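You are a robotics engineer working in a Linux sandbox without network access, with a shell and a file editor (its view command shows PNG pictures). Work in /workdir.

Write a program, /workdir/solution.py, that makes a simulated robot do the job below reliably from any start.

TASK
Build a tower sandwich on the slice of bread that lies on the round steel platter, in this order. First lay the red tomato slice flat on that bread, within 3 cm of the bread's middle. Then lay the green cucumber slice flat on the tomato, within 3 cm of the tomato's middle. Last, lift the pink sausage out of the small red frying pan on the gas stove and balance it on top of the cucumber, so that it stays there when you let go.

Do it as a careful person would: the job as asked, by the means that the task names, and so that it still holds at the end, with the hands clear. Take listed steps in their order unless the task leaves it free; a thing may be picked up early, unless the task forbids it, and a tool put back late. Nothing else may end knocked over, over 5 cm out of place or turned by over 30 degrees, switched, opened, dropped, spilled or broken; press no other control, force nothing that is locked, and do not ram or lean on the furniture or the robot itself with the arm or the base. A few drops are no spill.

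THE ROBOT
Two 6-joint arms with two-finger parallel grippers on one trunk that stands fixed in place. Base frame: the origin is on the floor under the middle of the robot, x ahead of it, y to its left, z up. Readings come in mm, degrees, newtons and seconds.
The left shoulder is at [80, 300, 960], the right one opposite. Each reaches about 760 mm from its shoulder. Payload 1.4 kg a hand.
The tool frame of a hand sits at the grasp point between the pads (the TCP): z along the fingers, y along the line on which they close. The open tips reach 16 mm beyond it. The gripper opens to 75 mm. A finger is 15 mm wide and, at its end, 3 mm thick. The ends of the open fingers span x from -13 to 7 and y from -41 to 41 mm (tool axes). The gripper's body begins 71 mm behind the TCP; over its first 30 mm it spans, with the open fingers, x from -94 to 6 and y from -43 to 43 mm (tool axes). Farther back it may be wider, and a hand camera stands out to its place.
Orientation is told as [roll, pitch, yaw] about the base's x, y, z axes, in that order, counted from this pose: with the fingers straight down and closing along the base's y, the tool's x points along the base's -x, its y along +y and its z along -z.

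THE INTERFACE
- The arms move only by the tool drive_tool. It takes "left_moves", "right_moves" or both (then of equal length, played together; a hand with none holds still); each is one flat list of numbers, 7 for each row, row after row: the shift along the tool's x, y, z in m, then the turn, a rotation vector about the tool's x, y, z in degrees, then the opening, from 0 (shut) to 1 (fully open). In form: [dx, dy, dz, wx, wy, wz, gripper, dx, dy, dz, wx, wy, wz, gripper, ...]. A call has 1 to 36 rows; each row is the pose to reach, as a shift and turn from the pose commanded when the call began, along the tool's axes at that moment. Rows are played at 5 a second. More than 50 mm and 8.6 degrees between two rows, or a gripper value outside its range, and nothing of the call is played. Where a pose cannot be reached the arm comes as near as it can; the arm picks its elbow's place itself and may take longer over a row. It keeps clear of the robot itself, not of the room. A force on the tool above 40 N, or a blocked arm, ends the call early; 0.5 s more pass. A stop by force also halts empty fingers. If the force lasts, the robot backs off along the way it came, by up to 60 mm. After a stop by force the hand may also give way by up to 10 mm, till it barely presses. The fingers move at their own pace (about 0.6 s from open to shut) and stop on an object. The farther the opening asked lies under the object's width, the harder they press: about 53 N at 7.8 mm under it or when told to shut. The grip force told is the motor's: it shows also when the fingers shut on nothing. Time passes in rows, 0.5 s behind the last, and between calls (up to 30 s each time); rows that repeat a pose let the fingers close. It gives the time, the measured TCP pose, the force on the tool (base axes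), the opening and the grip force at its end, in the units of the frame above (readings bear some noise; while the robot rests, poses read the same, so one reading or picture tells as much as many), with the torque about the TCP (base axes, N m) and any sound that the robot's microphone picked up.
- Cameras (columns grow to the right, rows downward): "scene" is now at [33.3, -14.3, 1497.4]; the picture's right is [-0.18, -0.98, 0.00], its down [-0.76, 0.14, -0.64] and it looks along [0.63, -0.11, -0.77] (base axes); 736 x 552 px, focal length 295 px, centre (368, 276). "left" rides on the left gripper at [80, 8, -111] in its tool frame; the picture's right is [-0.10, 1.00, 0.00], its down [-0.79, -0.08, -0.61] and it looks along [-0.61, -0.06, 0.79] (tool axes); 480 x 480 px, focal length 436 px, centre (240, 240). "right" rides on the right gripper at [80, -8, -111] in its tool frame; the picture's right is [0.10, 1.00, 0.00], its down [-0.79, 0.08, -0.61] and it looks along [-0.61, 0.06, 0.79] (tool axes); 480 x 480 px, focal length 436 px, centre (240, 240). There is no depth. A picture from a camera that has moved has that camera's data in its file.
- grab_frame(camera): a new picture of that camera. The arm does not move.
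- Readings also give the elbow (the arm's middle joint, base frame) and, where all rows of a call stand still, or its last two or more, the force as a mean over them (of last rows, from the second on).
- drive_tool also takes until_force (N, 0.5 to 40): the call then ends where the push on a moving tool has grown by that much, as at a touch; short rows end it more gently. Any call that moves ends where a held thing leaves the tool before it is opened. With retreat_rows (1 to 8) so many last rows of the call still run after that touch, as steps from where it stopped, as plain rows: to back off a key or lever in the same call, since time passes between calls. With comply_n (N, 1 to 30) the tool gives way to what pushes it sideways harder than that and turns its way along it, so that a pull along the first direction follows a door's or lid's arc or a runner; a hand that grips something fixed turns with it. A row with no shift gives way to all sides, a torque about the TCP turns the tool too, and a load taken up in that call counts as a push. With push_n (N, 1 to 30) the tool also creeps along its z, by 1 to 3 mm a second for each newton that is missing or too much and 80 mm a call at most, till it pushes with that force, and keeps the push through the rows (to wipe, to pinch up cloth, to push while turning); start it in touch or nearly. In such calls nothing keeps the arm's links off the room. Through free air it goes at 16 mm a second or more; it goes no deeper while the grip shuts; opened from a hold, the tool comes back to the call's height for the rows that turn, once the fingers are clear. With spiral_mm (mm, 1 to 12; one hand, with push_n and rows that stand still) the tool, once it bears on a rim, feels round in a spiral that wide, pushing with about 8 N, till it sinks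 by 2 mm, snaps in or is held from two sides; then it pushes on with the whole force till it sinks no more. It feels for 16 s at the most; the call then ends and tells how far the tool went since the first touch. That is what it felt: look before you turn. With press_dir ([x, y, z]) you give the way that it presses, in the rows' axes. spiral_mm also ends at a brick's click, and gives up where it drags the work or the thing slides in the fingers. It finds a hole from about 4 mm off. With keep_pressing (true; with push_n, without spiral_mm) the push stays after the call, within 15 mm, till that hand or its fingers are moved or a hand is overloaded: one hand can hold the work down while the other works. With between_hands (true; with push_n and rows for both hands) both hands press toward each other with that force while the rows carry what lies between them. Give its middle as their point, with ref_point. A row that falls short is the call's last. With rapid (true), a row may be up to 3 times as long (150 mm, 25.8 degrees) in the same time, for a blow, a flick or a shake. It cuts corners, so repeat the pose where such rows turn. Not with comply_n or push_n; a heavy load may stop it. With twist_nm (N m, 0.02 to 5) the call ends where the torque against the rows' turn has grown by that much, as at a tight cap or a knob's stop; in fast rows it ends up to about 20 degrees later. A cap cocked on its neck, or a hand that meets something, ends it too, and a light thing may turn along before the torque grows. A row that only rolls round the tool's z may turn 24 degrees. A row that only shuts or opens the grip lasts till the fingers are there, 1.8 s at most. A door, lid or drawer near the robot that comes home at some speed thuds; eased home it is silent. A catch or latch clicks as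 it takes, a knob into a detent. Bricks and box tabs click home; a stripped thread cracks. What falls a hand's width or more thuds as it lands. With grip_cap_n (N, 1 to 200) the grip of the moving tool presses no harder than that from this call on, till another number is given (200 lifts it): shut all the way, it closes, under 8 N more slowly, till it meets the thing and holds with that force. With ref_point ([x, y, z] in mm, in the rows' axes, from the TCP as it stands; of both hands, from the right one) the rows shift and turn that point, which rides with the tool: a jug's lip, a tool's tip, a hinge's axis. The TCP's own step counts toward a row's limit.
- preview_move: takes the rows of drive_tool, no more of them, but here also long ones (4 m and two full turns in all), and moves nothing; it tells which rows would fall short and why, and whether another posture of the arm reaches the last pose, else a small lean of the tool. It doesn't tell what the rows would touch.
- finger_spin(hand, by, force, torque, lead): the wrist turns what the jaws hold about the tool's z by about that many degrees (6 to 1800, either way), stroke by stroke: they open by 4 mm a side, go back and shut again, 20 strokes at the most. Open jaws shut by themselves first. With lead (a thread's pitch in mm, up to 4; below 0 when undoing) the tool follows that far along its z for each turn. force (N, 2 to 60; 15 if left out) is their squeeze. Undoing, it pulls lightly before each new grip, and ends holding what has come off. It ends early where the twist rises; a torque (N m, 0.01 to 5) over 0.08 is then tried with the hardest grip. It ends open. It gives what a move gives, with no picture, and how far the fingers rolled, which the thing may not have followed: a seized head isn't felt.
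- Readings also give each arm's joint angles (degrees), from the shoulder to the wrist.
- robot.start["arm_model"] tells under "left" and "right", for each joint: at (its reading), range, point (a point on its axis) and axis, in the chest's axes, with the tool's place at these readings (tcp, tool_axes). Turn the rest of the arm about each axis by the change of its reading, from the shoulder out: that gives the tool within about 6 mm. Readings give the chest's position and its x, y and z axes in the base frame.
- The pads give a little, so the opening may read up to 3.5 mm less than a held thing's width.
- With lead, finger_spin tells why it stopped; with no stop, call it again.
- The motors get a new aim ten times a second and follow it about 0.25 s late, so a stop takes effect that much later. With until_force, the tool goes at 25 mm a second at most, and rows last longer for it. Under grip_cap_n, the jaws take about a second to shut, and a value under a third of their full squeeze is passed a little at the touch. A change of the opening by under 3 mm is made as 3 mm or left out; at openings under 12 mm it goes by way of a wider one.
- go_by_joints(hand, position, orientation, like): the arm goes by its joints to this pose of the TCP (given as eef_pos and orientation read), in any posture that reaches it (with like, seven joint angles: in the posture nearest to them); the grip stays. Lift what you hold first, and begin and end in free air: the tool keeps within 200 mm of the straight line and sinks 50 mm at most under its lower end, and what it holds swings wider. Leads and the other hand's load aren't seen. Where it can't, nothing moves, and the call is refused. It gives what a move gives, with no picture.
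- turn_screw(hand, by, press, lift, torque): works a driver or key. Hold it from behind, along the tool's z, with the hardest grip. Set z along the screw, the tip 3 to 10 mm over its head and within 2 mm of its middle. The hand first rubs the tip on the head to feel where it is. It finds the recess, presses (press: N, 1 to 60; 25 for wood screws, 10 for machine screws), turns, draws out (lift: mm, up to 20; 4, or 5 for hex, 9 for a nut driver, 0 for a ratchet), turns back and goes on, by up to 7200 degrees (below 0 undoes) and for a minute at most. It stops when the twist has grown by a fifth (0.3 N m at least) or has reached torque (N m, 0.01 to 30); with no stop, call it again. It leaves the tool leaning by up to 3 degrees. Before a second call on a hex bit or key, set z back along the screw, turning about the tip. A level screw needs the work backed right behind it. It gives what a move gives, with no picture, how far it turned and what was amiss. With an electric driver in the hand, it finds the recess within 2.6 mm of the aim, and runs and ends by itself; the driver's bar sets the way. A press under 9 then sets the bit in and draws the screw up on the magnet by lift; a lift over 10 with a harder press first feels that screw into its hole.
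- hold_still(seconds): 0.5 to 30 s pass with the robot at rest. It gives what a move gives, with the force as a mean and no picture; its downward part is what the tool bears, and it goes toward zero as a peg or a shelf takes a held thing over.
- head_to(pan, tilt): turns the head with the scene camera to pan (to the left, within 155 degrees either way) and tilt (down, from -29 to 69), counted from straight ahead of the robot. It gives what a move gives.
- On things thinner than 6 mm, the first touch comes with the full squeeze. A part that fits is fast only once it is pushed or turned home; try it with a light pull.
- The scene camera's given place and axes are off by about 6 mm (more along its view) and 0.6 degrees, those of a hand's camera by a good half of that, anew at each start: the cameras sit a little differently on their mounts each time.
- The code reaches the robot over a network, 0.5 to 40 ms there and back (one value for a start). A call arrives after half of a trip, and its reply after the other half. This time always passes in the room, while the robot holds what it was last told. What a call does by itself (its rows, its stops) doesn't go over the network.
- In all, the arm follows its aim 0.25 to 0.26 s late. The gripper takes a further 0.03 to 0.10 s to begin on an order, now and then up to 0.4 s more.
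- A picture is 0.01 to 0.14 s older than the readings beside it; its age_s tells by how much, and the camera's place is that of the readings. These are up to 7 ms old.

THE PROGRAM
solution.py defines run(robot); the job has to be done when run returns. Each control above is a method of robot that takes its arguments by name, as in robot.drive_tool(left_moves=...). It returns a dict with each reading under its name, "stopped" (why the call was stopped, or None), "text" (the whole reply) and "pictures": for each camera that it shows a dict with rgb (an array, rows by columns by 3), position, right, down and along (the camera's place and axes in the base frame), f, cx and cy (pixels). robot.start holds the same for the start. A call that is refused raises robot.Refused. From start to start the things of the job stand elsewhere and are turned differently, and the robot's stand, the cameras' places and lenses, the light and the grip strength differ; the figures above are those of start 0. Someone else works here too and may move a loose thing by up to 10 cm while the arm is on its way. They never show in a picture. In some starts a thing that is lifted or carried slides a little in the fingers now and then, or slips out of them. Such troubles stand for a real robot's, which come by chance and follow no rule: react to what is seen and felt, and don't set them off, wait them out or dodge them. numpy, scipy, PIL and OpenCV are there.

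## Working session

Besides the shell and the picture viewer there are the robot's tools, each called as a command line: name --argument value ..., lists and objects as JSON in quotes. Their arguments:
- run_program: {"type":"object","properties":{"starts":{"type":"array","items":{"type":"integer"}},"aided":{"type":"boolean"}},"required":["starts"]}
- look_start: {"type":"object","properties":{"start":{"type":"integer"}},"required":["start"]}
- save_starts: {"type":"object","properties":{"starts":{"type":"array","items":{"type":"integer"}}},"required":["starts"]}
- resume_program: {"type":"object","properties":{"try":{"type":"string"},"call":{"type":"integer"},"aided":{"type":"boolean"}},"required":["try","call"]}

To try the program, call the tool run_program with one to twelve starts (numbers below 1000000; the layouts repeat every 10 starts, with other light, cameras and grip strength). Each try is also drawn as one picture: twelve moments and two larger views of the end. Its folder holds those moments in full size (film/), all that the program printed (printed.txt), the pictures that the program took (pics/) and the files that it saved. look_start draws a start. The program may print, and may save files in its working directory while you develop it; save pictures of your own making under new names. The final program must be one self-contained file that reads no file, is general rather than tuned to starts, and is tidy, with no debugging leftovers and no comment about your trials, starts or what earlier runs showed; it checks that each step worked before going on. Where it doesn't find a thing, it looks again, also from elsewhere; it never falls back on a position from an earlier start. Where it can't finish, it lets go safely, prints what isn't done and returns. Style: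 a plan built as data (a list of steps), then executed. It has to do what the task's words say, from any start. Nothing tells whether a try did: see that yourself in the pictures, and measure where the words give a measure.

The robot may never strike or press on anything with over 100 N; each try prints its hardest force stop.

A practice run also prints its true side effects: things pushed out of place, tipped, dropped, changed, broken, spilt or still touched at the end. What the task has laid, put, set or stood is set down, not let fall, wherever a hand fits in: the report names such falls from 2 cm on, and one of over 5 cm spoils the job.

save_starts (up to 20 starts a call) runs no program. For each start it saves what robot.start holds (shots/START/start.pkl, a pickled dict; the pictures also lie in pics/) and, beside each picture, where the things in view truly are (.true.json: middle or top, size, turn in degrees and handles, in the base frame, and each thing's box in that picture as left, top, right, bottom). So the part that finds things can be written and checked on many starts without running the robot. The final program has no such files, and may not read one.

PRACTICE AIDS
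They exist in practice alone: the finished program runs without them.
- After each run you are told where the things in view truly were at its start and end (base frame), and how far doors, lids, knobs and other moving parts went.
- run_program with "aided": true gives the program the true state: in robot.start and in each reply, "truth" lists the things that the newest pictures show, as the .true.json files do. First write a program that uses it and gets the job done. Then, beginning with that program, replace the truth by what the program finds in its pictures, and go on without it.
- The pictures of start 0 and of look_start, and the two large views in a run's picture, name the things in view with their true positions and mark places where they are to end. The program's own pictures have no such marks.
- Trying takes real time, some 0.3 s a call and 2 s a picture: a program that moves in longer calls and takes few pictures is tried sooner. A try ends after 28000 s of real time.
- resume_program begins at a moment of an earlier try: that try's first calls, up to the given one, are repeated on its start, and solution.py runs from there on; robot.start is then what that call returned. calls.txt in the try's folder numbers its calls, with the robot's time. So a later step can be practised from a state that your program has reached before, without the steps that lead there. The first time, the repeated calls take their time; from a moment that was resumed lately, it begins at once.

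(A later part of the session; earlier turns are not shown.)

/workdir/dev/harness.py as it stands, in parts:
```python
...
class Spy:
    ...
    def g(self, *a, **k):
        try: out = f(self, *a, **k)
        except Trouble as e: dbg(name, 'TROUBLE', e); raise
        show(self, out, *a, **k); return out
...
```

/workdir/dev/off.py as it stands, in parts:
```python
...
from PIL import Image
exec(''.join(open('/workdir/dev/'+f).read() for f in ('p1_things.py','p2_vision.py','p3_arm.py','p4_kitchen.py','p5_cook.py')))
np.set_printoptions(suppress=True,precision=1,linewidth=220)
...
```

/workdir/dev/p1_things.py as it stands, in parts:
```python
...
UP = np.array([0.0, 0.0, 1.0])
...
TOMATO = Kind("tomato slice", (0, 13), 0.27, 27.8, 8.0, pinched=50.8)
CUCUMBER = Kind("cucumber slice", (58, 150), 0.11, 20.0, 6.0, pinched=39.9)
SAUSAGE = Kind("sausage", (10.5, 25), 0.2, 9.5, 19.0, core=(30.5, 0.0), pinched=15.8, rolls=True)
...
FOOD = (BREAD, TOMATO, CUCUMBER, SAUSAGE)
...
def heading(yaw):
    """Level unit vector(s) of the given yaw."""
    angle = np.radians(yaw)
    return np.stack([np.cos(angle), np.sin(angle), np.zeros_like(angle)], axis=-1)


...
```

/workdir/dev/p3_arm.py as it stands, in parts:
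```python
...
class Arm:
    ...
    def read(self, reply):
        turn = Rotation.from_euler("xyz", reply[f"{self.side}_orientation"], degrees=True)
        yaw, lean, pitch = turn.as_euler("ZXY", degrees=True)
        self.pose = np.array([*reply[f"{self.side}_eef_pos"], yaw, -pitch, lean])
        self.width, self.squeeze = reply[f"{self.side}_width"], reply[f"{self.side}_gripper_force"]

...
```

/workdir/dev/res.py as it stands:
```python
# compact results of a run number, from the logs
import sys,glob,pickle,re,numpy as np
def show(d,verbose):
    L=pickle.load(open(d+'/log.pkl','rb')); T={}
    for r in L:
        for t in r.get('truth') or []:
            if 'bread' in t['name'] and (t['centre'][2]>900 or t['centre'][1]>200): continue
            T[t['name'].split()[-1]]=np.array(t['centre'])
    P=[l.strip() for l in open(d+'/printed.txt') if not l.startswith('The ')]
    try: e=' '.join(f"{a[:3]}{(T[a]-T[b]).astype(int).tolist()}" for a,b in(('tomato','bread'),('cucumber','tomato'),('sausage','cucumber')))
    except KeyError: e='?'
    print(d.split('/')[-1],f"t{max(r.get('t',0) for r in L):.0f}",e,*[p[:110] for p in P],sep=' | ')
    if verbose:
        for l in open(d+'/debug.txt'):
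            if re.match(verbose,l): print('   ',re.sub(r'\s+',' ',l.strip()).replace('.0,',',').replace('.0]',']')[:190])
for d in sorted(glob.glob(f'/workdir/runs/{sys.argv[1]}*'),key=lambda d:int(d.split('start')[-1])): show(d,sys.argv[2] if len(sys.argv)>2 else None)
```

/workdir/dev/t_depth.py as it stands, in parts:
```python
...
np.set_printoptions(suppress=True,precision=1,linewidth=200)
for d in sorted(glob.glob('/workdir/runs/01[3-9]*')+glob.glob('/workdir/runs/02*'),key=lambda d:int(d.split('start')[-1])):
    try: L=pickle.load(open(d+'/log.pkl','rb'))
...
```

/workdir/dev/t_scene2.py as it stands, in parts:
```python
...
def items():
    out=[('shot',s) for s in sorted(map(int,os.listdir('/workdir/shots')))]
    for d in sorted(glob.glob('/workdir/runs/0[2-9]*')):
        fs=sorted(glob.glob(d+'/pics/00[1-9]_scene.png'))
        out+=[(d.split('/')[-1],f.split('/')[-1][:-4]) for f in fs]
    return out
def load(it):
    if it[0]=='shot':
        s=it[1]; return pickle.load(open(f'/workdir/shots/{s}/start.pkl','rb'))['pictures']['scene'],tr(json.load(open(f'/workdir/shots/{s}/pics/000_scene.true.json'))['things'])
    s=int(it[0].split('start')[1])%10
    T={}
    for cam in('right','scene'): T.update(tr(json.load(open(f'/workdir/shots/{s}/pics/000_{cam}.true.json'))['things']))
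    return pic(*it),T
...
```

```bash
cd /workdir/dev; python3 res.py 033 'GAUGE|INSPECT|OFFSET' | cut -c1-170 | awk '/033_start/ || /sau/ || /INSP/'; python3 roll.py 02 03 | cut -c1-170
```

```text
033_start205 | t337 | tom[4, 5, 10] cuc[-2, 7, 7] sau[3, 4, 12] | Trouble with the sausage: the sausage is not in its place on the cucumber slice.
    INSPECT tomato slice True {'tom': [472, -27, 835], 'bre': [468, -27, 824]}
    INSPECT cucumber slice True {'tom': [472, -27, 835], 'bre': [468, -27, 824], 'cuc': [474, -26, 842]}
    GAUGE sau side gap10 m0.4/0.6 this [-10.1 -36.2 -16.2] all [-11. -41.5 -19.3]
    GAUGE sau side gap18 m0.5/0.8 this [-23.2 -22.9 -12.3] all [-27.1 -26.9 -15.1]
    GAUGE sau side gap20 m0.5/0.9 this [-25.3 -22.2 -13. ] all [-27.1 -23.7 -14.1]
    GAUGE sau side gap1 m0.5/0.9 this [-27.4 -21.8 -14.3] all [-28.2 -22.5 -14.8]
    OFFSET sau 67 true 60 dz -4 m 0.9 1.0
    INSPECT sausage False {'tom': [473, -26, 835], 'bre': [468, -27, 824], 'cuc': [470, -18, 842], 'sau': [503, -68, 838]}
    GAUGE sau side gap30 m0.3/1.0 this [ -0.3 -25.2 -10.3] all [ 3.3 -10. -2.5]
    GAUGE sau above gap30 m0.7/0.9 this [ 8.7 -0.4 5.6] all [7.9 0.1 3.8]
    GAUGE sau side gap18 m0.4/1.0 this [ -8.1 -23.8 -10.6] all [2.2 0.7 5.1]
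    GAUGE sau above gap18 m0.7/0.9 this [ 7.4 -0.5 6.7] all [2.7 0.9 6.1]
    GAUGE sau side gap22 m0.4/1.0 this [ -4.3 -24.2 -10.1] all [5.4 0.9 5.5]
    GAUGE sau above gap22 m0.7/0.8 this [ 8.2 -0.3 6.1] all [5.1 0.7 5.2]
    OFFSET sau 11 true 5 dz 12 m 0.7 0.5
    INSPECT sausage True {'tom': [476, -31, 834], 'bre': [472, -36, 824], 'cuc': [474, -24, 841], 'sau': [477, -20, 853]}
    INSPECT cucumber slice True {'tom': [476, -31, 834], 'bre': [472, -36, 824], 'cuc': [474, -24, 841], 'sau': [477, -20, 853]}
    OFFSET sau 4 true 5 dz 12 m 0.8 0.7
    INSPECT sausage True {'tom': [476, -31, 834], 'bre': [472, -36, 824], 'cuc': [474, -24, 841], 'sau': [477, -20, 853]}
033_start206 | t209 | tom[0, 4, 10] cuc[0, 0, 7] sau[-5, 2, 14]
    INSPECT tomato slice True {'tom': [418, 27, 835], 'bre': [418, 23, 824]}
    INSPECT cucumber slice True {'tom': [418, 27, 835], 'bre': [418, 23, 824], 'cuc': [418, 27, 842]}
    GAUGE sau side gap26 m0.6/0.7 this [-10.3 -19.1 -8. ] all [ -8.9 -15.5 -6.4]
    GAUGE sau above gap26 m0.4/0.9 this [9.6 4.2 2.1] all [0.3 3.6 3.6]
    GAUGE sau side gap20 m0.5/0.7 this [ -9. -20. -8.3] all [0.8 2.6 3.9]
    GAUGE sau above gap20 m0.5/0.9 this [7.1 2.1 2.5] all [0.4 2. 3.6]
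    OFFSET sau 4 true 5 dz 14 m 0.8 1.0
    INSPECT sausage True {'tom': [418, 27, 834], 'bre': [418, 23, 824], 'cuc': [418, 27, 841], 'sau': [413, 29, 855]}
033_start207 | t464 | tom[6, 1, 10] cuc[0, -3, 7] sau[-4, 4, 12] | Trouble with the sausage: the sausage is not in its place on the cucumber slice. | Trouble with the sau
    INSPECT tomato slice True {'tom': [419, 27, 835], 'bre': [418, 23, 824]}
    INSPECT cucumber slice True {'tom': [419, 27, 835], 'bre': [418, 23, 824], 'cuc': [419, 29, 842]}
    GAUGE sau side gap21 m0.5/0.7 this [ -9.7 -18.7 -8.8] all [-10. -19.6 -9.6]
    GAUGE sau above gap21 m0.7/1.0 this [ 8.6 1.5 -3.2] all [-1.1 0.7 -0.5]
    GAUGE sau side gap14 m0.5/0.7 this [ -8.2 -17.9 -7.2] all [0.3 2.4 0.5]
    GAUGE sau above gap14 m0.7/1.0 this [ 7.7 1.1 -2.8] all [-0.4 0.3 -0.3]
    OFFSET sau 21 true 20 dz 10 m 1.0 0.9
    INSPECT sausage False {'tom': [419, 27, 834], 'bre': [418, 23, 824], 'cuc': [417, 28, 841], 'sau': [423, 9, 851]}
    OFFSET sau 22 true 20 dz 10 m 0.9 1.0
    INSPECT sausage False {'tom': [419, 27, 834], 'bre': [418, 23, 824], 'cuc': [417, 28, 841], 'sau': [423, 9, 851]}
    OFFSET sau 16 true 14 dz 11 m 0.9 0.8
    INSPECT sausage False {'tom': [423, 20, 834], 'bre': [420, 23, 824], 'cuc': [418, 22, 841], 'sau': [421, 8, 852]}
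    GAUGE sau side gap39 m0.5/0.8 this [ -7.2 -11.4 -3.3] all [-3.9 -3.7 0.6]
    GAUGE sau above gap39 m0.6/0.9 this [ 2.1 -2. 2. ] all [-0.4 -1.4 2.5]
    GAUGE sau side gap30 m0.5/0.8 this [-6.1 -8.8 -4.4] all [-1.9 -0.9 -0.1]
    GAUGE sau above gap30 m0.7/0.7 this [ 3.8 1. -0.9] all [0.7 1.1 1.5]
    INSPECT cucumber slice False {'tom': [423, 21, 834], 'bre': [420, 23, 824], 'cuc': [392, 22, 839]}
    INSPECT cucumber slice True {'tom': [425, 22, 834], 'bre': [418, 21, 824], 'cuc': [424, 19, 841]}
    GAUGE sau side gap32 m0.5/1.0 this [ 13.5 -29.7 -11.4] all [ 7.1 -16.8 -5.3]
    GAUGE sau above gap32 m0.7/0.8 this [ 7.6 2.6 -6.8] all [ 1.6 -0.5 1.4]
    GAUGE sau side gap16 m0.5/1.0 this [ 12.1 -31.4 -12.9] all [ 0.1 -2.3 0.7]
    GAUGE sau above gap16 m0.7/0.7 this [3.7 1.6 0.8] all [-0.2 -0.1 2.3]
    OFFSET sau 6 true 6 dz 12 m 1.0 0.8
    INSPECT sausage True {'tom': [424, 22, 834], 'bre': [418, 21, 824], 'cuc': [424, 19, 841], 'sau': [420, 23, 853]}
020:0 k0 tilt56 lean9 w11 held [ 3.  1. 15.] > [ 2. -3. 14.] [ 3. -4. 13.] [ 3. -5. 13.] [ 2. -6. 13.] roll -7 cuc tilt 1 tip 7
020:1 k0 tilt55 lean9 w12 held [ 2.  1. 17.] > [ 1.  1. 14.] [ 1.  1. 14.] [ 1.  1. 14.] [ 1.  1. 14.] roll 0 cuc tilt 0 tip 2
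020:3 k0 tilt30 lean8 w11 held [ 4. -2. 20.] > [ 7. -2. 14.] [ 7. -5. 13.] [ 7. -7. 13.] [ 7. -7. 13.] roll -5 cuc tilt 0 tip 13
020:6 k0 tilt50 lean9 w12 held [ 1.  1. 18.] > [ 1.  0. 14.] [ 1.  0. 14.] [ 1.  0. 14.] [ 1.  0. 14.] roll -1 cuc tilt 0 tip 12
020:8 k0 tilt22 lean9 w9 held [ 3.  1. 23.] > [ 1. -2. 14.] [ 2. -2. 13.] [ 1. -5. 13.] [ 2. -6. 13.] roll -7 cuc tilt 0 tip 22
020:9 k0 tilt31 lean7 w9 held [ 2. -4. 18.] > [ 9. -7. 13.] [  8. -11.  13.] [  6. -28.   6.] [ -6. -75. -10.] roll -72 cuc tilt 0 tip 14
021:0 k0 tilt58 lean8 w14 held [ 3.  1. 16.] > [ 6.  1. 14.] [ 6.  1. 14.] [ 6.  1. 14.] [ 6.  1. 14.] roll 0 cuc tilt 0 tip 2
021:102 k0 tilt34 lean8 w16 held [ 1.  1. 20.] > [ 2.  1. 14.] [ 1.  0. 14.] [ 1.  0. 14.] [ 1.  0. 14.] roll -1 cuc tilt 0 tip 12
021:107 k0 tilt46 lean8 w14 held [ 0. -3. 18.] > [ 2. -4. 14.] [ 2. -6. 13.] [ 2. -8. 13.] [  2. -10.  13.] roll -7 cuc tilt 0 tip 20
021:3 k0 tilt31 lean8 w14 held [ 4.  1. 22.] > [ 4. -2. 14.] [ 4. -3. 14.] [ 4. -5. 13.] [ 3. -6. 13.] roll -6 cuc tilt 0 tip 11
021:4 k0 tilt61 lean1 w16 held [-14.   0.  19.] > [-21.  -1.  11.] [-23.  -2.  11.] [-22.  -5.  11.] [-22.  -5.  11.] roll -5 cuc tilt 0 tip 16
021:4 k1 tilt29 lean0 w17 held [ 9.  5. 28.] > [ 6.  4. 14.] [ 6.  4. 14.] [ 6.  4. 14.] [ 6.  4. 14.] roll 0 cuc tilt 26 tip 5
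021:5 k0 tilt62 lean1 w16 held [21. -4. 17.] > [28. -6. 10.] [28. -8.  9.] [28. -9.  9.] [28. -9.  9.] roll -6 cuc tilt 0 tip 26
021:5 k1 tilt23 lean0 w15 held [ 0. -3. 17.] > [ 2. -1. 13.] [ 2. -1. 13.] [ 2. -1. 13.] [ 2. -1. 13.] roll 2 cuc tilt 1 tip 10
021:5 k2 tilt17 lean1 w9 held [-11.  13.   7.] > [-11.  20.   8.] [-11.  21.   8.] [-11.  21.   8.] [-11.  21.   8.] roll 8 cuc tilt 46 tip 17
021:8 k0 tilt22 lean9 w13 held [ 4.  2. 24.] > [ 4.  0. 14.] [ 4. -2. 14.] [ 4. -6. 13.] [ 4. -6. 13.] roll -7 cuc tilt 0 tip 17
021:9 k0 tilt30 lean8 w14 held [ 2.  1. 19.] > [ 9. -2. 13.] [10. -3. 13.] [10. -4. 13.] [ 9. -6. 13.] roll -7 cuc tilt 0 tip 14
022:110 k0 tilt55 lean8 w16 held [ 1.  3. 16.] > [ 3.  2. 13.] [ 2.  1. 13.] [ 2.  1. 13.] [ 2.  1. 13.] roll -2 cuc tilt 0 tip 4
022:111 k0 tilt55 lean8 w15 held [ -3. -16.  15.] > [ -3. -19.  13.] [ -3. -24.  11.] [ -7. -82. -11.] [ -7. -82. -11.] roll -65 cuc tilt 0 tip 2
022:111 k1 tilt6 lean9 w7 held [ 5. -2. 32.] > [22. -2. 11.] [22. -4. 10.] [22. -4. 10.] [22. -4. 10.] roll -2 cuc tilt 0 tip 25
022:112 k0 tilt30 lean8 w17 held [-0.  3. 22.] > [-0.  1. 14.] [-1.  1. 14.] [-1.  1. 14.] [-1.  1. 14.] roll -2 cuc tilt 0 tip 12
022:113 k0 tilt34 lean8 w17 held [-1.  4. 20.] > [-6.  3. 14.] [-6.  3. 14.] [-6.  3. 14.] [-6.  3. 14.] roll -1 cuc tilt 0 tip 13
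022:115 k0 tilt60 lean8 w17 held [-6. -3. 19.] > [-5. -4. 13.] [-5. -5. 13.] [-5. -7. 13.] [-5. -7. 13.] roll -4 cuc tilt 0 tip 25
022:116 k0 tilt49 lean8 w9 held [-2.  2. 19.] > [ 4.  0. 14.] [ 4.  0. 14.] [ 4.  0. 14.] [ 4.  0. 14.] roll -2 cuc tilt 0 tip 14
022:117 k0 tilt46 lean8 w15 held [-4.  2. 21.] > [ 1.  2. 14.] [ 1.  2. 14.] [ 1.  2. 14.] [ 1.  2. 14.] roll 0 cuc tilt 0 tip 19
022:118 k0 tilt27 lean-0 w14 held [ 1.  1. 24.] > [-0. -1. 14.] [-0. -3. 14.] [ 1. -6. 13.] [-0. -6. 13.] roll -7 cuc tilt 0 tip 20
022:119 k0 tilt34 lean9 w14 held [-0.  3. 20.] > [-2.  3. 14.] [-2.  3. 14.] [-2.  3. 14.] [-2.  3. 14.] roll 1 cuc tilt 1 tip 13
023:114 k0 tilt59 lean8 w14 held [-4.  2. 18.] > [ 2.  2. 14.] [ 2.  2. 14.] [ 2.  2. 14.] [ 2.  2. 14.] roll 1 cuc tilt 0 tip 21
023:115 k0 tilt20 lean0 w16 held [ 1.  1. 23.] > [-1.  0. 13.] [-2. -2. 13.] [-2. -4. 12.] [-2. -4. 12.] roll -5 cuc tilt 1 tip 11
023:118 k0 tilt27 lean-0 w15 held [-2.  1. 22.] > [ 1.  1. 14.] [ 1. -1. 14.] [ 1. -1. 14.] [ 1. -1. 14.] roll -2 cuc tilt 0 tip 17
024:111 k0 tilt58 lean8 w14 held [-1.  4. 19.] > [-1.  2. 14.] [-1. -0. 14.] [-1. -0. 13.] [-1. -2. 13.] roll -6 cuc tilt 0 tip 0
024:119 k0 tilt34 lean8 w15 held [-0.  6. 21.] > [-2.  5. 14.] [-2.  5. 14.] [-2.  5. 14.] [-2.  5. 14.] roll -1 cuc tilt 0 tip 14
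026:114 k0 tilt61 lean8 w15 held [-4.  2. 18.] > [-1.  2. 14.] [-1.  1. 14.] [-1.  1. 14.] [-1.  1. 14.] roll -2 cuc tilt 0 tip 15
026:115 k0 tilt62 lean1 w15 held [ 0.  0. 16.] > [ 1. -1. 14.] [ 0. -3. 14.] [ 0. -3. 14.] [ 0. -3. 14.] roll -3 cuc tilt 0 tip 29
026:118 k0 tilt22 lean8 w16 held [-1.  3. 23.] > [-1.  3. 14.] [-1.  1. 13.] [-1.  0. 13.] [-1.  0. 13.] roll -3 cuc tilt 0 tip 17
026:120 k0 tilt58 lean8 w14 held [-1.  6. 18.] > [-1.  3. 14.] [-1.  1. 13.] [-1. -1. 13.] [-1. -1. 13.] roll -6 cuc tilt 0 tip 1
026:122 k0 tilt30 lean8 w16 held [ 1.  4. 21.] > [ 6.  3. 13.] [ 6.  2. 13.] [ 6.  0. 13.] [ 6.  0. 13.] roll -3 cuc tilt 0 tip 12
026:127 k0 tilt49 lean8 w14 held [-4.  4. 23.] > [-3.  6. 14.] [-3.  6. 14.] [-3.  6. 14.] [-3.  6. 14.] roll 1 cuc tilt 0 tip 16
032:205 k0 tilt62 lean8 w14 held [-4.  1. 18.] > [-4.  0. 14.] [-4.  0. 14.] [-4.  0. 14.] [-4.  0. 14.] roll -1 cuc tilt 0 tip 28
033:205 k0 tilt20 lean-0 w18 held [ 1.  1. 23.] > [ 5.  2. 12.] [ 5.  2. 12.] [ 5.  2. 12.] [ 5.  2. 12.] roll 1 cuc tilt 0 tip 7
033:206 k0 tilt49 lean8 w14 held [-2.  5. 22.] > [-2.  5. 14.] [-2.  5. 14.] [-2.  5. 14.] [-2.  5. 14.] roll 0 cuc tilt 0 tip 14
033:207 k0 tilt51 lean1 w14 held [-6.  1. 18.] > [-7. -2. 14.] [-7. -4. 13.] [ -9. -16.  11.] [ -9. -18.  10.] roll -18 cuc tilt 0 tip 16
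033:207 k1 tilt8 lean9 w21 held [ -8. -11.  12.] > [ -8. -12.  11.] [ -8. -12.  11.] [ -8. -12.  11.] [ -8. -12.  11.] roll -1 cuc tilt 7 tip 7
033:207 k2 tilt-0 lean8 w15 held [-3.  3. 22.] > [-4.  4. 12.] [-4.  4. 12.] [-4.  4. 12.] [-4.  4. 12.] roll 1 cuc tilt 2 tip 13
```

```bash
cd /workdir/dev; time python3 t_gauge.py sau 02 03 | cut -c1-260
```

```text
020_start0 t55 | s[3,2,-8].8 a[--]=(-9,-0,-4) | s[3,-1,-7].7 a[-5,-9,44].6=(-2,2,-5) s[4,-1,-4].7 a[--]=(-3,2,-4)
021_start0 t57 | s[-2,-1,-1].5 a[-2,-2,14].7=(3,2,-1) s[-2,-0,0].5 a[-1,-4,16].7=(2,0,-1)
020_start1 t55 | s[-3,2,7].6 a[-1,-1,8].8=(3,0,0) s[-2,1,5].5 a[-2,-4,4].8=(2,1,-1)
020_start3 t30 | s[-1,1,19].5 a[1,3,8].6=(2,-1,1) s[-1,1,18].5 a[-0,3,10].6=(2,0,1)
021_start3 t31 | s[-1,1,20].6 a[-1,4,8].7=(3,2,2) s[-1,2,20].6 a[-0,3,8].7=(2,0,1)
021_start4 t61 | s[1,0,21].4 a[0,-5,7].7=(-1,-2,-4) | s[2,-2,20].5 a[-1,-2,9].7=(-1,0,-3) s[2,-1,20].5 a[-0,-2,10].7=(-2,-1,-3)
021_start5 t61 | s[-6,-0,46].4 a[-5,-2,22].7=(7,2,-4) s[-6,1,45].4 a[-5,-1,24].7=(7,1,-3) s[-0,-1,44].4 a[-6,-3,20].7=(2,2,-5) s[1,1,44].4 a[-4,-1,25].8=(-0,-0,-3) | s[-12,1,32].3 a[-2,-15,7].6=(1,-3,-8) s[--] a[1,-16,3].6=(1,-5,-10)
020_start6 t49 | s[1,2,17].6 a[-4,4,12].8=(2,3,2) s[-1,2,18].6 a[-3,4,11].8=(2,2,2)
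020_start8 t22 | s[4,3,29].6 a[0,2,5].5=(-2,-0,1) s[1,3,30].6 a[0,1,10].6=(-1,-1,0)
021_start8 t23 | s[5,3,26].6 a[-3,4,11].6=(-1,3,3) s[2,3,27].5 a[-0,4,4].6=(1,0,2)
020_start9 t31 | s[0,2,11].6 a[-3,3,11].6=(1,2,2) s[-1,1,9].6 a[-1,4,14].6=(2,1,2)
021_start9 t31 | s[0,1,5].6 a[-5,5,9].6=(2,4,2) s[0,0,5].6 a[-4,3,10].7=(2,4,1)
021_start102 t33 | s[1,1,9].6 a[0,4,7].6=(1,0,2) s[-0,1,8].6 a[1,2,5].7=(1,-1,1)
021_start107 t45 | s[1,2,23].5 a[1,2,12].7=(0,-1,0) s[1,1,24].5 a[0,1,14].7=(1,-0,-0)
022_start110 t54 | s[-3,-2,-17].5 a[-4,-3,12].7=(4,4,-3) s[-2,-2,-15].5 a[-2,-5,13].7=(3,2,-4)
024_start111 t57 | s[-2,2,13].5 a[-2,-0,6].7=(2,1,1) s[-1,2,11].5 a[-2,-2,7].7=(1,1,-0)
022_start111 t55 | s[--] a[-2,-0,8].7=(5,2,-2) | s[-3,2,12].6 a[-2,2,9].7=(4,2,2) s[-2,0,10].6 a[--]=(4,3,2)
022_start112 t30 | s[1,2,19].6 a[1,2,11].7=(0,-1,1) s[-1,1,19].6 a[1,2,13].7=(2,-0,0)
022_start113 t34 | s[-1,0,13].6 a[-3,4,11].7=(3,3,1) s[0,1,12].6 a[-3,2,10].7=(1,2,1)
026_start114 t60 | s[4,1,19].5 a[-1,-3,3].7=(-3,-0,-2) s[3,-1,19].5 a[-2,-1,5].7=(-2,1,-1)
022_start114 t60 | s[4,0,17].4 a[-0,-5,4].8=(-4,-2,-3) | s[3,-1,17].5 a[--]=(-10,-24,-14) s[2,0,19].5 a[--]=(-9,-26,-13) | s[2,1,18].6 a[-3,7,17].7=(2,1,2) s[0,-1,18].6 a[-0,5,27].6=(1,-1,-1) s[1,-1,15].6 a[-1,7,19].6=(2,1,1) | s[5,0,4].5 a[-2,7,3].6=(-0,3,5) 
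023_start114 t58 | s[3,0,26].5 a[-0,-0,18].7=(-2,-1,-1) s[3,-1,27].5 a[-1,-1,21].8=(-2,-1,-2)
026_start115 t61 | s[-1,1,36].4 a[-1,-5,-2].6=(1,0,-3) s[-3,0,37].4 a[-1,-4,0].6=(3,-0,-4)
023_start115 t60 | s[3,2,33].5 a[--]=(-9,-38,-17) | s[1,2,36].5 a[--]=(-6,-44,-20) | s[0,2,31].5 a[--]=(-12,-41,-18) s[-3,2,33].5 a[--]=(-10,-41,-18) | s[1,1,17].5 a[-4,7,2].7=(4,3,4) | s[-4,2,15].5 a[-0,8,25].7=(5,-1,2) s[-1,1,15].5 a[-1,7,4].7=(4,1,3)
022_start115 t59 | s[2,2,32].4 a[3,-1,-8].4=(-2,-2,-0) s[2,2,31].4 a[1,1,-6].5=(-2,-1,1)
022_start116 t48 | s[0,2,16].5 a[-5,4,14].7=(3,4,2) s[-0,1,15].5 a[-5,3,16].7=(2,3,2)
022_start117 t45 | s[5,3,23].6 a[1,5,11].7=(-2,-1,3) s[3,2,24].6 a[0,4,11].7=(-1,-0,2)
022_start118 t27 | s[2,4,26].6 a[1,4,11].8=(0,-1,2) s[2,3,26].6 a[1,4,11].7=(1,-1,2)
023_start118 t27 | s[3,4,34].5 a[1,6,7].7=(1,-1,3) s[4,4,34].5 a[1,6,7].7=(1,-0,4)
026_start118 t22 | s[5,5,26].5 a[-1,5,8].6=(-1,1,4) s[4,3,26].5 a[1,8,12].6=(1,1,4)
024_start119 t34 | s[1,3,19].6 a[-2,4,13].6=(1,2,2) s[-1,2,19].6 a[-2,3,13].6=(2,2,1)
022_start119 t35 | s[-1,3,21].6 a[-1,8,34].6=(5,2,1) | s[-1,2,25].6 a[-3,4,32].6=(3,2,0) s[-1,3,26].6 a[-3,8,27].6=(4,3,3)
026_start120 t58 | s[-2,-1,5].5 a[-2,-2,7].7=(2,1,-1) s[-2,-1,5].5 a[-3,-3,10].7=(2,2,-1)
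026_start122 t30 | s[-0,-0,5].6 a[1,7,5].7=(3,1,2) s[-1,1,5].6 a[1,7,8].7=(4,1,3)
026_start127 t49 | s[3,2,13].6 a[1,6,2].6=(-1,-0,4) s[2,1,13].6 a[-0,6,4].7=(0,1,3)
033_start205 t61 | s[3,2,41].4 a[--]=(-11,-41,-19) | s[1,4,35].5 a[--]=(-27,-27,-15) | s[-1,3,36].5 a[--]=(-27,-24,-14) s[0,3,38].5 a[--]=(-28,-22,-15) | s[-5,2,27].3 a[0,10,1].7=(8,0,4) s[3,2,27].4 a[0,10,0].7=(3,1,6) s[-1,2,27].4 a[-0,10,1].7=(5,1,5)
032_start205 t60 | s[3,0,47].5 a[-13,6,61].7=(0,6,-1) s[4,1,46].5 a[0,-2,-2].7=(-3,-1,-2) s[3,1,46].5 a[1,-1,1].7=(-2,-1,-2)
033_start206 t48 | s[4,3,23].6 a[-3,6,8].4=(0,4,4) s[2,3,23].5 a[-2,5,6].5=(0,2,4)
033_start207 t51 | s[2,1,23].5 a[-1,-0,9].7=(-1,1,-1) s[1,2,21].5 a[-1,-0,8].7=(-0,0,-0) | s[3,3,13].5 a[3,2,-1].6=(-0,-1,3) | s[1,1,11].5 a[-0,3,3].7=(1,1,1) | s[2,3,34].5 a[-0,4,10].7=(2,-0,1) s[4,2,36].5 a[-1,4,1].7=(-0,-0,2)
side 106 mean [ 0.6  1.3 20.3] sd [ 2.7  1.4 13. ] max [11.8  4.8 46.8]
above 95 mean [-1.3  1.8 10.7] sd [2.2 4.7 9.8] max [13.1 15.9 61.3]
all 79 mean [-1.2 -3.8 -2.1] sd [ 6.4 11.5  6.1] max [28.2 43.7 19.8]
real	0m13.850s
user	0m22.236s
sys	0m2.784s
```

```bash
cd /workdir/dev; cat > roll2.py <<'E'
import sys,pickle,glob,numpy as np
for d in sys.argv[1:]:
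    L=pickle.load(open(f'/workdir/runs/{d}/log.pkl','rb')); last=None; print(d)
    for r in L:
        for t in r.get('truth') or []:
            if t['name']=='sausage':
                s={k:v for k,v in t.items() if k not in('name','box','corners','size','camera')}
                if last is None: print(t)
                key=(t.get('tilt'),)
                if key!=last and 'right_width' in r: print('  ',r.get('n'),r.get('t'),r['right_width'],r['right_orientation'],s)
                last=key
E
python3 roll2.py 021_start8 033_start207 022_start117 | cut -c1-220 | head -90
```

```text
021_start8
{'name': 'sausage', 'centre': [588.0, -298.0, 903.0], 'corners': [[608.0, -328.0, 906.0], [618.0, -315.0, 902.0], [568.0, -270.0, 901.0], [556.0, -282.0, 906.0]], 'top_z': 914.0}
033_start207
{'name': 'sausage', 'centre': [688.0, -298.0, 903.0], 'corners': [[708.0, -328.0, 906.0], [718.0, -315.0, 902.0], [668.0, -270.0, 901.0], [656.0, -282.0, 906.0]], 'top_z': 914.0}
022_start117
{'name': 'sausage', 'centre': [688.0, -298.0, 903.0], 'corners': [[708.0, -328.0, 906.0], [718.0, -315.0, 902.0], [668.0, -270.0, 901.0], [656.0, -282.0, 906.0]], 'top_z': 914.0}
   None 0.0 75.0 [0.4, -0.1, 0.0] {'centre': [688.0, -298.0, 903.0], 'top_z': 914.0}
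```

```bash
cd /workdir/dev; cat > roll2.py <<'E'
import sys,pickle,glob,numpy as np
np.set_printoptions(suppress=True,precision=0,linewidth=200)
for d in sys.argv[1:]:
    L=pickle.load(open(f'/workdir/runs/{d}/log.pkl','rb')); last=None; print(d)
    for r in L:
        for t in r.get('truth') or []:
            if t['name']=='sausage' and 'right_width' in r:
                C=np.array(t.get('corners',np.zeros((4,3))))-t['centre']
                key=(tuple(C[:,2]),t['top_z']-t['centre'][2])
                if (last is None or np.abs(np.array(key[0])-last[0]).max()>1) and r['right_width']<45: print('  ',r.get('n'),r.get('t'),r['right_width'],t['centre'],C.ravel(),key[1],{k:v for k,v in t.items() if k not in('name','box','corners','centre','top_z')}); last=key
E
python3 roll2.py 021_start8 026_start120 022_start117 | cut -c1-220 | head -70
```

```text
021_start8
   77 98.9 39.6 [588.0, -298.0, 903.0] [ 20. -30.   3.  30. -17.  -1. -20.  28.  -2. -32.  16.   3.] 11.0 {}
   132 164.3 17.0 [588.0, -298.0, 904.0] [ 21. -30.   2.  31. -17.   1. -21.  29.   1. -32.  17.   2.] 11.0 {}
   150 184.6 24.4 [321.0, 29.0, 855.0] [-13. -33.   0.  28.  23.  -1.  14.  33.  -2. -27. -23.  -1.] 12.0 {}
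   151 185.9 36.6 [323.0, 28.0, 855.0] [-13. -34.  -2.  28.  23.  -3.  14.  33.   0. -26. -23.   1.] 12.0 {}
   152 188.0 36.6 [326.0, 26.0, 854.0] [-12. -33.   1.  27.  23.  -1.  16.  33.  -1. -26. -26.   0.] 11.0 {}
026_start120
   74 103.1 42.9 [738.0, -348.0, 903.0] [ 20. -30.   3.  30. -17.  -1. -20.  28.  -2. -32.  16.   3.] 11.0 {}
   124 163.2 21.9 [736.0, -351.0, 903.0] [ 23. -28.   2.  32. -14.   0. -23.  26.   0. -34.  13.   2.] 11.0 {}
   127 168.3 14.3 [709.0, -347.0, 937.0] [ 23. -28.  -2.  33. -14.  -1. -24.  27.   1. -34.  14.   4.] 14.0 {}
   128 175.1 14.3 [465.0, -37.0, 891.0] [-24. -27.   3.  34.  13.  -2.  24.  27.  -4. -34. -12.   0.] 14.0 {}
   135 178.3 14.3 [469.0, -21.0, 882.0] [-23. -28.   2.  35.  14.   0.  24.  27.  -3. -33. -13.   0.] 14.0 {}
   142 182.2 14.3 [464.0, -22.0, 870.0] [-23. -28.   2.  35.  14.  -2.  24.  27.  -4. -33. -14.  -1.] 13.0 {}
   147 186.8 25.4 [463.0, -24.0, 855.0] [-23. -28.  -1.  34.  13.  -2.  23.  27.   0. -33. -14.   0.] 12.0 {}
   148 188.2 37.3 [464.0, -26.0, 854.0] [-23. -28.  -3.  34.  14.  -2.  23.  27.   2. -32. -14.   2.] 12.0 {}
   149 190.3 37.3 [465.0, -27.0, 854.0] [-22. -28.   0.  33.  13.   1.  26.  26.   0. -33. -17.  -1.] 12.0 {}
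022_start117
   77 103.1 40.5 [688.0, -298.0, 903.0] [ 20. -30.   3.  30. -17.  -1. -20.  28.  -2. -32.  16.   3.] 11.0 {}
   126 164.8 15.5 [687.0, -300.0, 904.0] [ 20. -30.   2.  31. -17.  -3. -21.  30.  -2. -32.  18.   2.] 12.0 {}
   128 168.1 15.4 [667.0, -296.0, 940.0] [ 20. -30.  -1.  31. -17.  -2. -20.  30.   2. -32.  18.   4.] 13.0 {}
   129 174.8 15.4 [423.0, 19.0, 878.0] [-20. -30.   3.  32.  18.  -2.  20.  30.  -2. -31. -17.   2.] 13.0 {}
   144 183.5 25.3 [412.0, 20.0, 855.0] [-20. -31.   1.  31.  17.   1.  20.  29.   1. -31. -18.   1.] 11.0 {}
```

```bash
cd /workdir/dev; cat > roll3.py <<'E'
import sys,pickle,glob,numpy as np
from scipy.spatial.transform import Rotation
np.set_printoptions(suppress=True,precision=0,linewidth=200,floatmode='fixed')
rows=[]
for d in sorted(sum([glob.glob(f'/workdir/runs/{p}*/log.pkl') for p in sys.argv[1:]],[])):
    L=pickle.load(open(d,'rb')); T={}; S=[]
    for r in L:
        for t in r.get('truth') or []:
            n=t['name'].split()[-1]
            if n in('sausage','cucumber','tomato') or (n=='bread' and t['centre'][2]<900 and t['centre'][1]<200): T[n[:3]]=t
        if 'right_eef_pos' in r and len(T)==4: S.append((r,dict(T)))
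    c=lambda T,k:np.array(T[k]['centre']); g=None
    for i in range(1,len(S)-6):
        (a,Ta),(b,Tb)=S[i-1],S[i]
        if a['right_width']>30 and np.linalg.norm(c(Ta,'sau')[:2]-a['right_eef_pos'][:2])<30 and c(Ta,'sau')[2]>895 and abs(a['right_eef_pos'][2]-c(Ta,'sau')[2])<40: g=S[i-1]
        if a['right_width']<21 and a['right_gripper_force']>0.7 and b['right_width']>22.5 and np.linalg.norm((c(Ta,'sau')-c(Ta,'cuc'))[:2])<12:
            y,l,p=Rotation.from_euler('xyz',a['right_orientation'],degrees=True).as_euler('ZXY',degrees=True); B=Rotation.from_euler('z',y,degrees=True).as_matrix()
            rel=lambda T,k='cuc':(c(T,'sau')-c(T,k))@B
            yg=Rotation.from_euler('xyz',g[0]['right_orientation'],degrees=True).as_euler('ZXY',degrees=True)
            rows.append((round(rel(S[i+4][1])[1]-rel(Ta)[1]),d.split('/')[-2].replace('_start',':'),f'yaw{y:.0f} tilt{-p:.0f} lean{l:.0f} gyaw{yg[0]:.0f} glean{yg[1]:.0f} w{a["right_width"]:.0f} F{a["right_gripper_force"]:.1f} cuc',rel(Ta),'tom',rel(Ta,'tom')[:2],'bre',rel(Ta,'bre')[:2],'dy',np.array([rel(S[j][1])[1]-rel(Ta)[1] for j in range(i,i+6)]),'dt',np.array([S[j][0]['t']-a['t'] for j in range(i,i+6)])))
            break
for r in sorted(rows,key=lambda r:r[0]): print(*r)
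E
python3 roll3.py 02 03 | cut -c1-200
```

```text
-72 020:9 yaw44 tilt31 lean7 gyaw-41 glean8 w9 F5.5 cuc [ 2. -4. 18.] tom [-1. -2.] bre [-2.  2.] dy [ -3.  -7. -25. -72. -72. -72.] dt [ 2.  3.  5.  6.  8. 10.]
-18 033:207 yaw44 tilt51 lean1 gyaw-38 glean0 w14 F1.7 cuc [-6.  1. 18.] tom [-5.  2.] bre [-2.  4.] dy [ -2.  -5. -17. -18. -18. -18.] dt [ 2.  3.  5.  6. 10. 11.]
-7 020:0 yaw81 tilt56 lean9 gyaw-36 glean9 w11 F3.6 cuc [ 3.  1. 15.] tom [5. 1.] bre [ 9. -3.] dy [-4. -5. -6. -7. -7. -7.] dt [ 2.  3.  5.  6.  9. 13.]
-7 020:8 yaw54 tilt22 lean9 gyaw-37 glean8 w9 F4.2 cuc [ 3.  1. 23.] tom [5. 1.] bre [6. 3.] dy [-3. -3. -6. -7. -7. -7.] dt [ 2.  3.  5.  6.  8. 11.]
-7 021:107 yaw42 tilt46 lean8 gyaw-43 glean8 w14 F1.2 cuc [ 0. -3. 18.] tom [-2. -4.] bre [  0. -15.] dy [-1. -3. -6. -7. -7. -7.] dt [ 2.  3.  5.  6.  9. 13.]
-7 021:8 yaw53 tilt22 lean9 gyaw-42 glean8 w13 F2.3 cuc [ 4.  2. 24.] tom [6. 2.] bre [7. 3.] dy [-1. -4. -7. -7. -7. -7.] dt [ 2.  3.  5.  6.  8. 12.]
-7 021:9 yaw44 tilt30 lean8 gyaw-40 glean8 w14 F1.7 cuc [ 2.  1. 19.] tom [-2.  4.] bre [-0.  6.] dy [-3. -3. -5. -6. -7. -7.] dt [ 2.  3.  5.  6.  8. 12.]
-7 022:118 yaw54 tilt27 lean-0 gyaw-37 glean-0 w14 F2.0 cuc [ 1.  1. 24.] tom [1. 1.] bre [1. 3.] dy [-2. -3. -6. -7. -7. -7.] dt [ 2.  3.  5.  6.  8. 12.]
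-6 021:3 yaw43 tilt31 lean8 gyaw-38 glean8 w14 F2.1 cuc [ 4.  1. 22.] tom [2. 2.] bre [-2.  8.] dy [-3. -4. -6. -6. -6. -6.] dt [ 2.  3.  5.  6.  9. 12.]
-6 024:111 yaw34 tilt58 lean8 gyaw-39 glean9 w14 F2.2 cuc [-1.  4. 19.] tom [-1.  4.] bre [1. 7.] dy [-2. -4. -4. -6. -6. -6.] dt [ 2.  3.  6.  6. 10. 14.]
-6 026:120 yaw34 tilt58 lean8 gyaw-37 glean9 w14 F2.3 cuc [-1.  6. 18.] tom [-2.  8.] bre [-2.  8.] dy [-3. -5. -6. -6. -6. -6.] dt [ 2.  3.  5.  6. 10. 14.]
-5 020:3 yaw42 tilt30 lean8 gyaw-39 glean7 w11 F3.2 cuc [ 4. -2. 20.] tom [ 1. -1.] bre [ 9. -2.] dy [-1. -3. -5. -5. -5. -5.] dt [ 2.  3.  5.  6.  9. 12.]
-5 023:115 yaw48 tilt20 lean0 gyaw-33 glean9 w16 F1.8 cuc [ 1.  1. 23.] tom [ 4. -4.] bre [-26.  -9.] dy [-1. -3. -5. -5. -5. -5.] dt [ 2.  3.  5.  6.  8. 12.]
-4 022:115 yaw36 tilt60 lean8 gyaw-33 glean8 w17 F0.9 cuc [-6. -3. 19.] tom [-7. -3.] bre [-11.  -7.] dy [-1. -2. -3. -4. -4. -4.] dt [ 2.  3.  5.  6.  9. 12.]
-3 026:115 yaw35 tilt62 lean1 gyaw-32 glean1 w15 F1.5 cuc [ 0.  0. 16.] tom [1. 2.] bre [1. 2.] dy [-1. -3. -3. -3. -3. -3.] dt [ 2.  3.  5.  6.  9. 11.]
-3 026:118 yaw54 tilt22 lean8 gyaw-37 glean8 w16 F1.8 cuc [-1.  3. 23.] tom [-0.  2.] bre [-0.  4.] dy [ 0. -2. -3. -3. -3. -3.] dt [ 2.  3.  5.  6.  8. 12.]
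-3 026:122 yaw42 tilt30 lean8 gyaw-40 glean7 w16 F1.9 cuc [ 1.  4. 21.] tom [2. 4.] bre [4. 6.] dy [-0. -2. -3. -3. -3. -3.] dt [ 2.  3.  5.  6.  8. 11.]
-2 022:110 yaw34 tilt55 lean8 gyaw-37 glean9 w16 F1.0 cuc [ 1.  3. 16.] tom [1. 4.] bre [3. 6.] dy [-1. -2. -2. -2. -2. -2.] dt [ 2.  3.  5.  6.  9. 13.]
-2 022:111 yaw18 tilt6 lean9 gyaw-37 glean9 w7 F2.4 cuc [ 5. -2. 32.] tom [2. 5.] bre [-7.  8.] dy [-0. -2. -2. -2. -2. -2.] dt [ 1.  5. 10. 11. 12. 18.]
-2 022:112 yaw42 tilt30 lean8 gyaw-36 glean8 w17 F1.4 cuc [-0.  3. 22.] tom [-1.  2.] bre [2. 4.] dy [-1. -2. -2. -2. -2. -2.] dt [ 2.  3.  5.  6.  8. 12.]
-2 022:116 yaw44 tilt49 lean8 gyaw-43 glean9 w9 F5.1 cuc [-2.  2. 19.] tom [-2.  4.] bre [-8.  9.] dy [-2. -2. -2. -2. -2. -2.] dt [ 2.  3.  5.  6.  9. 13.]
-2 023:118 yaw53 tilt27 lean-0 gyaw-38 glean-0 w15 F0.8 cuc [-2.  1. 22.] tom [-4.  1.] bre [-6. -1.] dy [-0. -2. -2. -2. -2. -2.] dt [ 2.  3.  5.  6.  8. 12.]
-2 026:114 yaw40 tilt61 lean8 gyaw-36 glean8 w15 F2.2 cuc [-4.  2. 18.] tom [-5.  3.] bre [-3.  5.] dy [-0. -2. -2. -2. -2. -2.] dt [ 2.  3.  5.  6. 10. 14.]
-1 020:6 yaw43 tilt50 lean9 gyaw-42 glean9 w12 F3.7 cuc [ 1.  1. 18.] tom [1. 4.] bre [2. 5.] dy [-1. -1. -1. -1. -1. -1.] dt [ 2.  3.  5.  6.  8. 13.]
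-1 021:102 yaw42 tilt34 lean8 gyaw-41 glean8 w16 F1.4 cuc [ 1.  1. 20.] tom [-6. -0.] bre [-3. -2.] dy [ 0. -1. -1. -1. -1. -1.] dt [ 2.  3.  5.  7.  9. 13.]
-1 022:113 yaw43 tilt34 lean8 gyaw-39 glean8 w17 F0.9 cuc [-1.  4. 20.] tom [-1.  4.] bre [1. 4.] dy [-1. -1. -1. -1. -1. -1.] dt [ 2.  3.  5.  6.  9. 13.]
-1 024:119 yaw44 tilt34 lean8 gyaw-40 glean8 w15 F2.0 cuc [-0.  6. 21.] tom [1. 6.] bre [-3. 13.] dy [-1. -1. -1. -1. -1. -1.] dt [ 2.  3.  5.  6.  8. 12.]
-1 032:205 yaw34 tilt62 lean8 gyaw-40 glean8 w14 F1.2 cuc [-4.  1. 18.] tom [-3. -1.] bre [-6. -2.] dy [-1. -1. -1. -1. -1. -1.] dt [ 2.  3.  5.  6. 10. 14.]
0 020:1 yaw34 tilt55 lean9 gyaw-38 glean9 w12 F3.4 cuc [ 2.  1. 17.] tom [2. 1.] bre [3. 3.] dy [-0. -0. -0. -0. -0. -0.] dt [ 2.  3.  5.  6. 10. 14.]
0 021:0 yaw34 tilt58 lean8 gyaw-36 glean9 w14 F2.6 cuc [ 3.  1. 16.] tom [4. 3.] bre [10.  3.] dy [-0. -0. -0. -0. -0. -0.] dt [ 2.  3.  5.  6. 10. 14.]
0 021:4 yaw105 tilt29 lean0 gyaw-35 glean2 w17 F1.3 cuc [ 9.  5. 28.] tom [58.  6.] bre [70.  7.] dy [-0. -0. -0. -0. -0. -0.] dt [ 2.  3.  5.  6.  8. 11.]
0 022:117 yaw43 tilt46 lean8 gyaw-42 glean8 w15 F1.3 cuc [-4.  2. 21.] tom [-4.  3.] bre [-4.  2.] dy [0. 0. 0. 0. 0. 0.] dt [ 2.  3.  5.  6.  9. 13.]
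0 033:206 yaw43 tilt49 lean8 gyaw-43 glean7 w14 F2.1 cuc [-2.  5. 22.] tom [-2.  5.] bre [0. 8.] dy [0. 0. 0. 0. 0. 0.] dt [ 2.  3.  5.  6.  9. 13.]
1 022:119 yaw43 tilt34 lean9 gyaw-40 glean8 w14 F1.6 cuc [-0.  3. 20.] tom [1. 4.] bre [6. 7.] dy [1. 1. 1. 1. 1. 1.] dt [ 2.  3.  5.  6.  9. 12.]
1 023:114 yaw40 tilt59 lean8 gyaw-35 glean8 w14 F1.6 cuc [-4.  2. 18.] tom [-5.  3.] bre [-7.  2.] dy [1. 1. 1. 1. 1. 1.] dt [ 2.  3.  5.  6.  9. 14.]
1 026:127 yaw44 tilt49 lean8 gyaw-37 glean9 w14 F2.1 cuc [-4.  4. 23.] tom [-6.  4.] bre [-5.  6.] dy [1. 1. 1. 1. 1. 1.] dt [ 2.  3.  5.  6.  9. 13.]
1 033:205 yaw35 tilt20 lean-0 gyaw-33 glean1 w18 F1.4 cuc [ 1.  1. 23.] tom [3. 8.] bre [ 9. 10.] dy [1. 1. 1. 1. 1. 1.] dt [ 2.  3.  5.  6. 10. 13.]
2 021:5 yaw37 tilt23 lean0 gyaw-33 glean2 w15 F1.3 cuc [ 0. -3. 17.] tom [-13.   2.] bre [-18.   3.] dy [2. 2. 2. 2. 2. 2.] dt [ 2.  3.  5.  6.  8. 12.]
```

```bash
cd /workdir/dev; cat > t_guess.py <<'E'
import sys,glob,pickle
exec(''.join(open(f).read() for f in ('p1_things.py',)))
np.set_printoptions(suppress=True,precision=1,linewidth=200)
K={k.name:k for k in FOOD}; REST={TOMATO:10.5,CUCUMBER:7,SAUSAGE:13.5}
E={}
for d in sorted(glob.glob('/workdir/runs/02*')+glob.glob('/workdir/runs/03*')):
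    try: G=pickle.load(open(d+'/ga.pkl','rb'))
    except: continue
    done=set()
    for g in G:
        kind=K[g['load'][0]]
        if kind in done: continue
        done.add(kind); base=FOOD[FOOD.index(kind)-1]; tr=g['truth']
        if base.name not in tr or kind.name not in tr: continue
        h=g['pose']; B=np.array([heading(h[3]),heading(h[3]+90),UP]); true=h[:3]+tr[base.name]+UP*REST[kind]-tr[kind.name]
        E.setdefault(kind.name,[]).append([*(B@(g['guess']-true)),h[4]])
for k,v in E.items():
    v=np.array(v); v=v[~np.isnan(v).any(1)]; print(k,len(v),v.mean(0),v.std(0),np.abs(v).max(0))
v=np.array(E['sausage']); print(v[np.argsort(v[:,3])].round().astype(int).tolist())
E
python3 t_guess.py
```

```text
tomato slice 38 [ 2.  -6.6 -3.4 10.7] [ 8.  10.4  2.4  8.4] [19.2 26.7  9.3 28.8]
cucumber slice 40 [ 0.4  0.4 -3.6 10.4] [3.  3.3 2.  8.1] [ 6.7  7.9  8.1 24.5]
sausage 39 [10.3 -1.1 -9.7 45.3] [ 7.4  3.5  7.8 13.6] [46.4 12.9 25.6 61.2]
[[7, -1, -8, 22], [4, -2, -15, 22], [4, -2, -10, 23], [5, -2, -11, 27], [10, -2, -15, 27], [7, -3, -5, 30], [6, -6, -6, 30], [12, -2, -5, 30], [10, 6, -6, 31], [8, 4, -7, 31], [7, -4, -4, 31], [6, -2, -5, 33], [14, 4, -7, 34], [9, 0, -6, 34], [46, 4, -6, 35], [14, 1, -14, 45], [10, 1, -13, 45], [17, 4, -8, 48], [11, -1, -8, 48], [9, 0, -10, 49], [17, 0, -6, 49], [6, 3, -12, 51], [9, 0, 0, 54], [1, -6, 3, 55], [6, -2, 2, 55], [11, -4, -8, 55], [7, 0, 2, 57], [5, -2, 3, 57], [22, 1, -16, 58], [5, -2, 3, 58], [4, -4, -22, 59], [13, -1, -16, 60], [11, -1, -11, 60], [7, -2, -21, 60], [5, -8, -24, 60], [14, -4, -26, 61], [8, -13, -23, 61], [18, 2, -14, 61], [18, 3, -23, 61]]
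```

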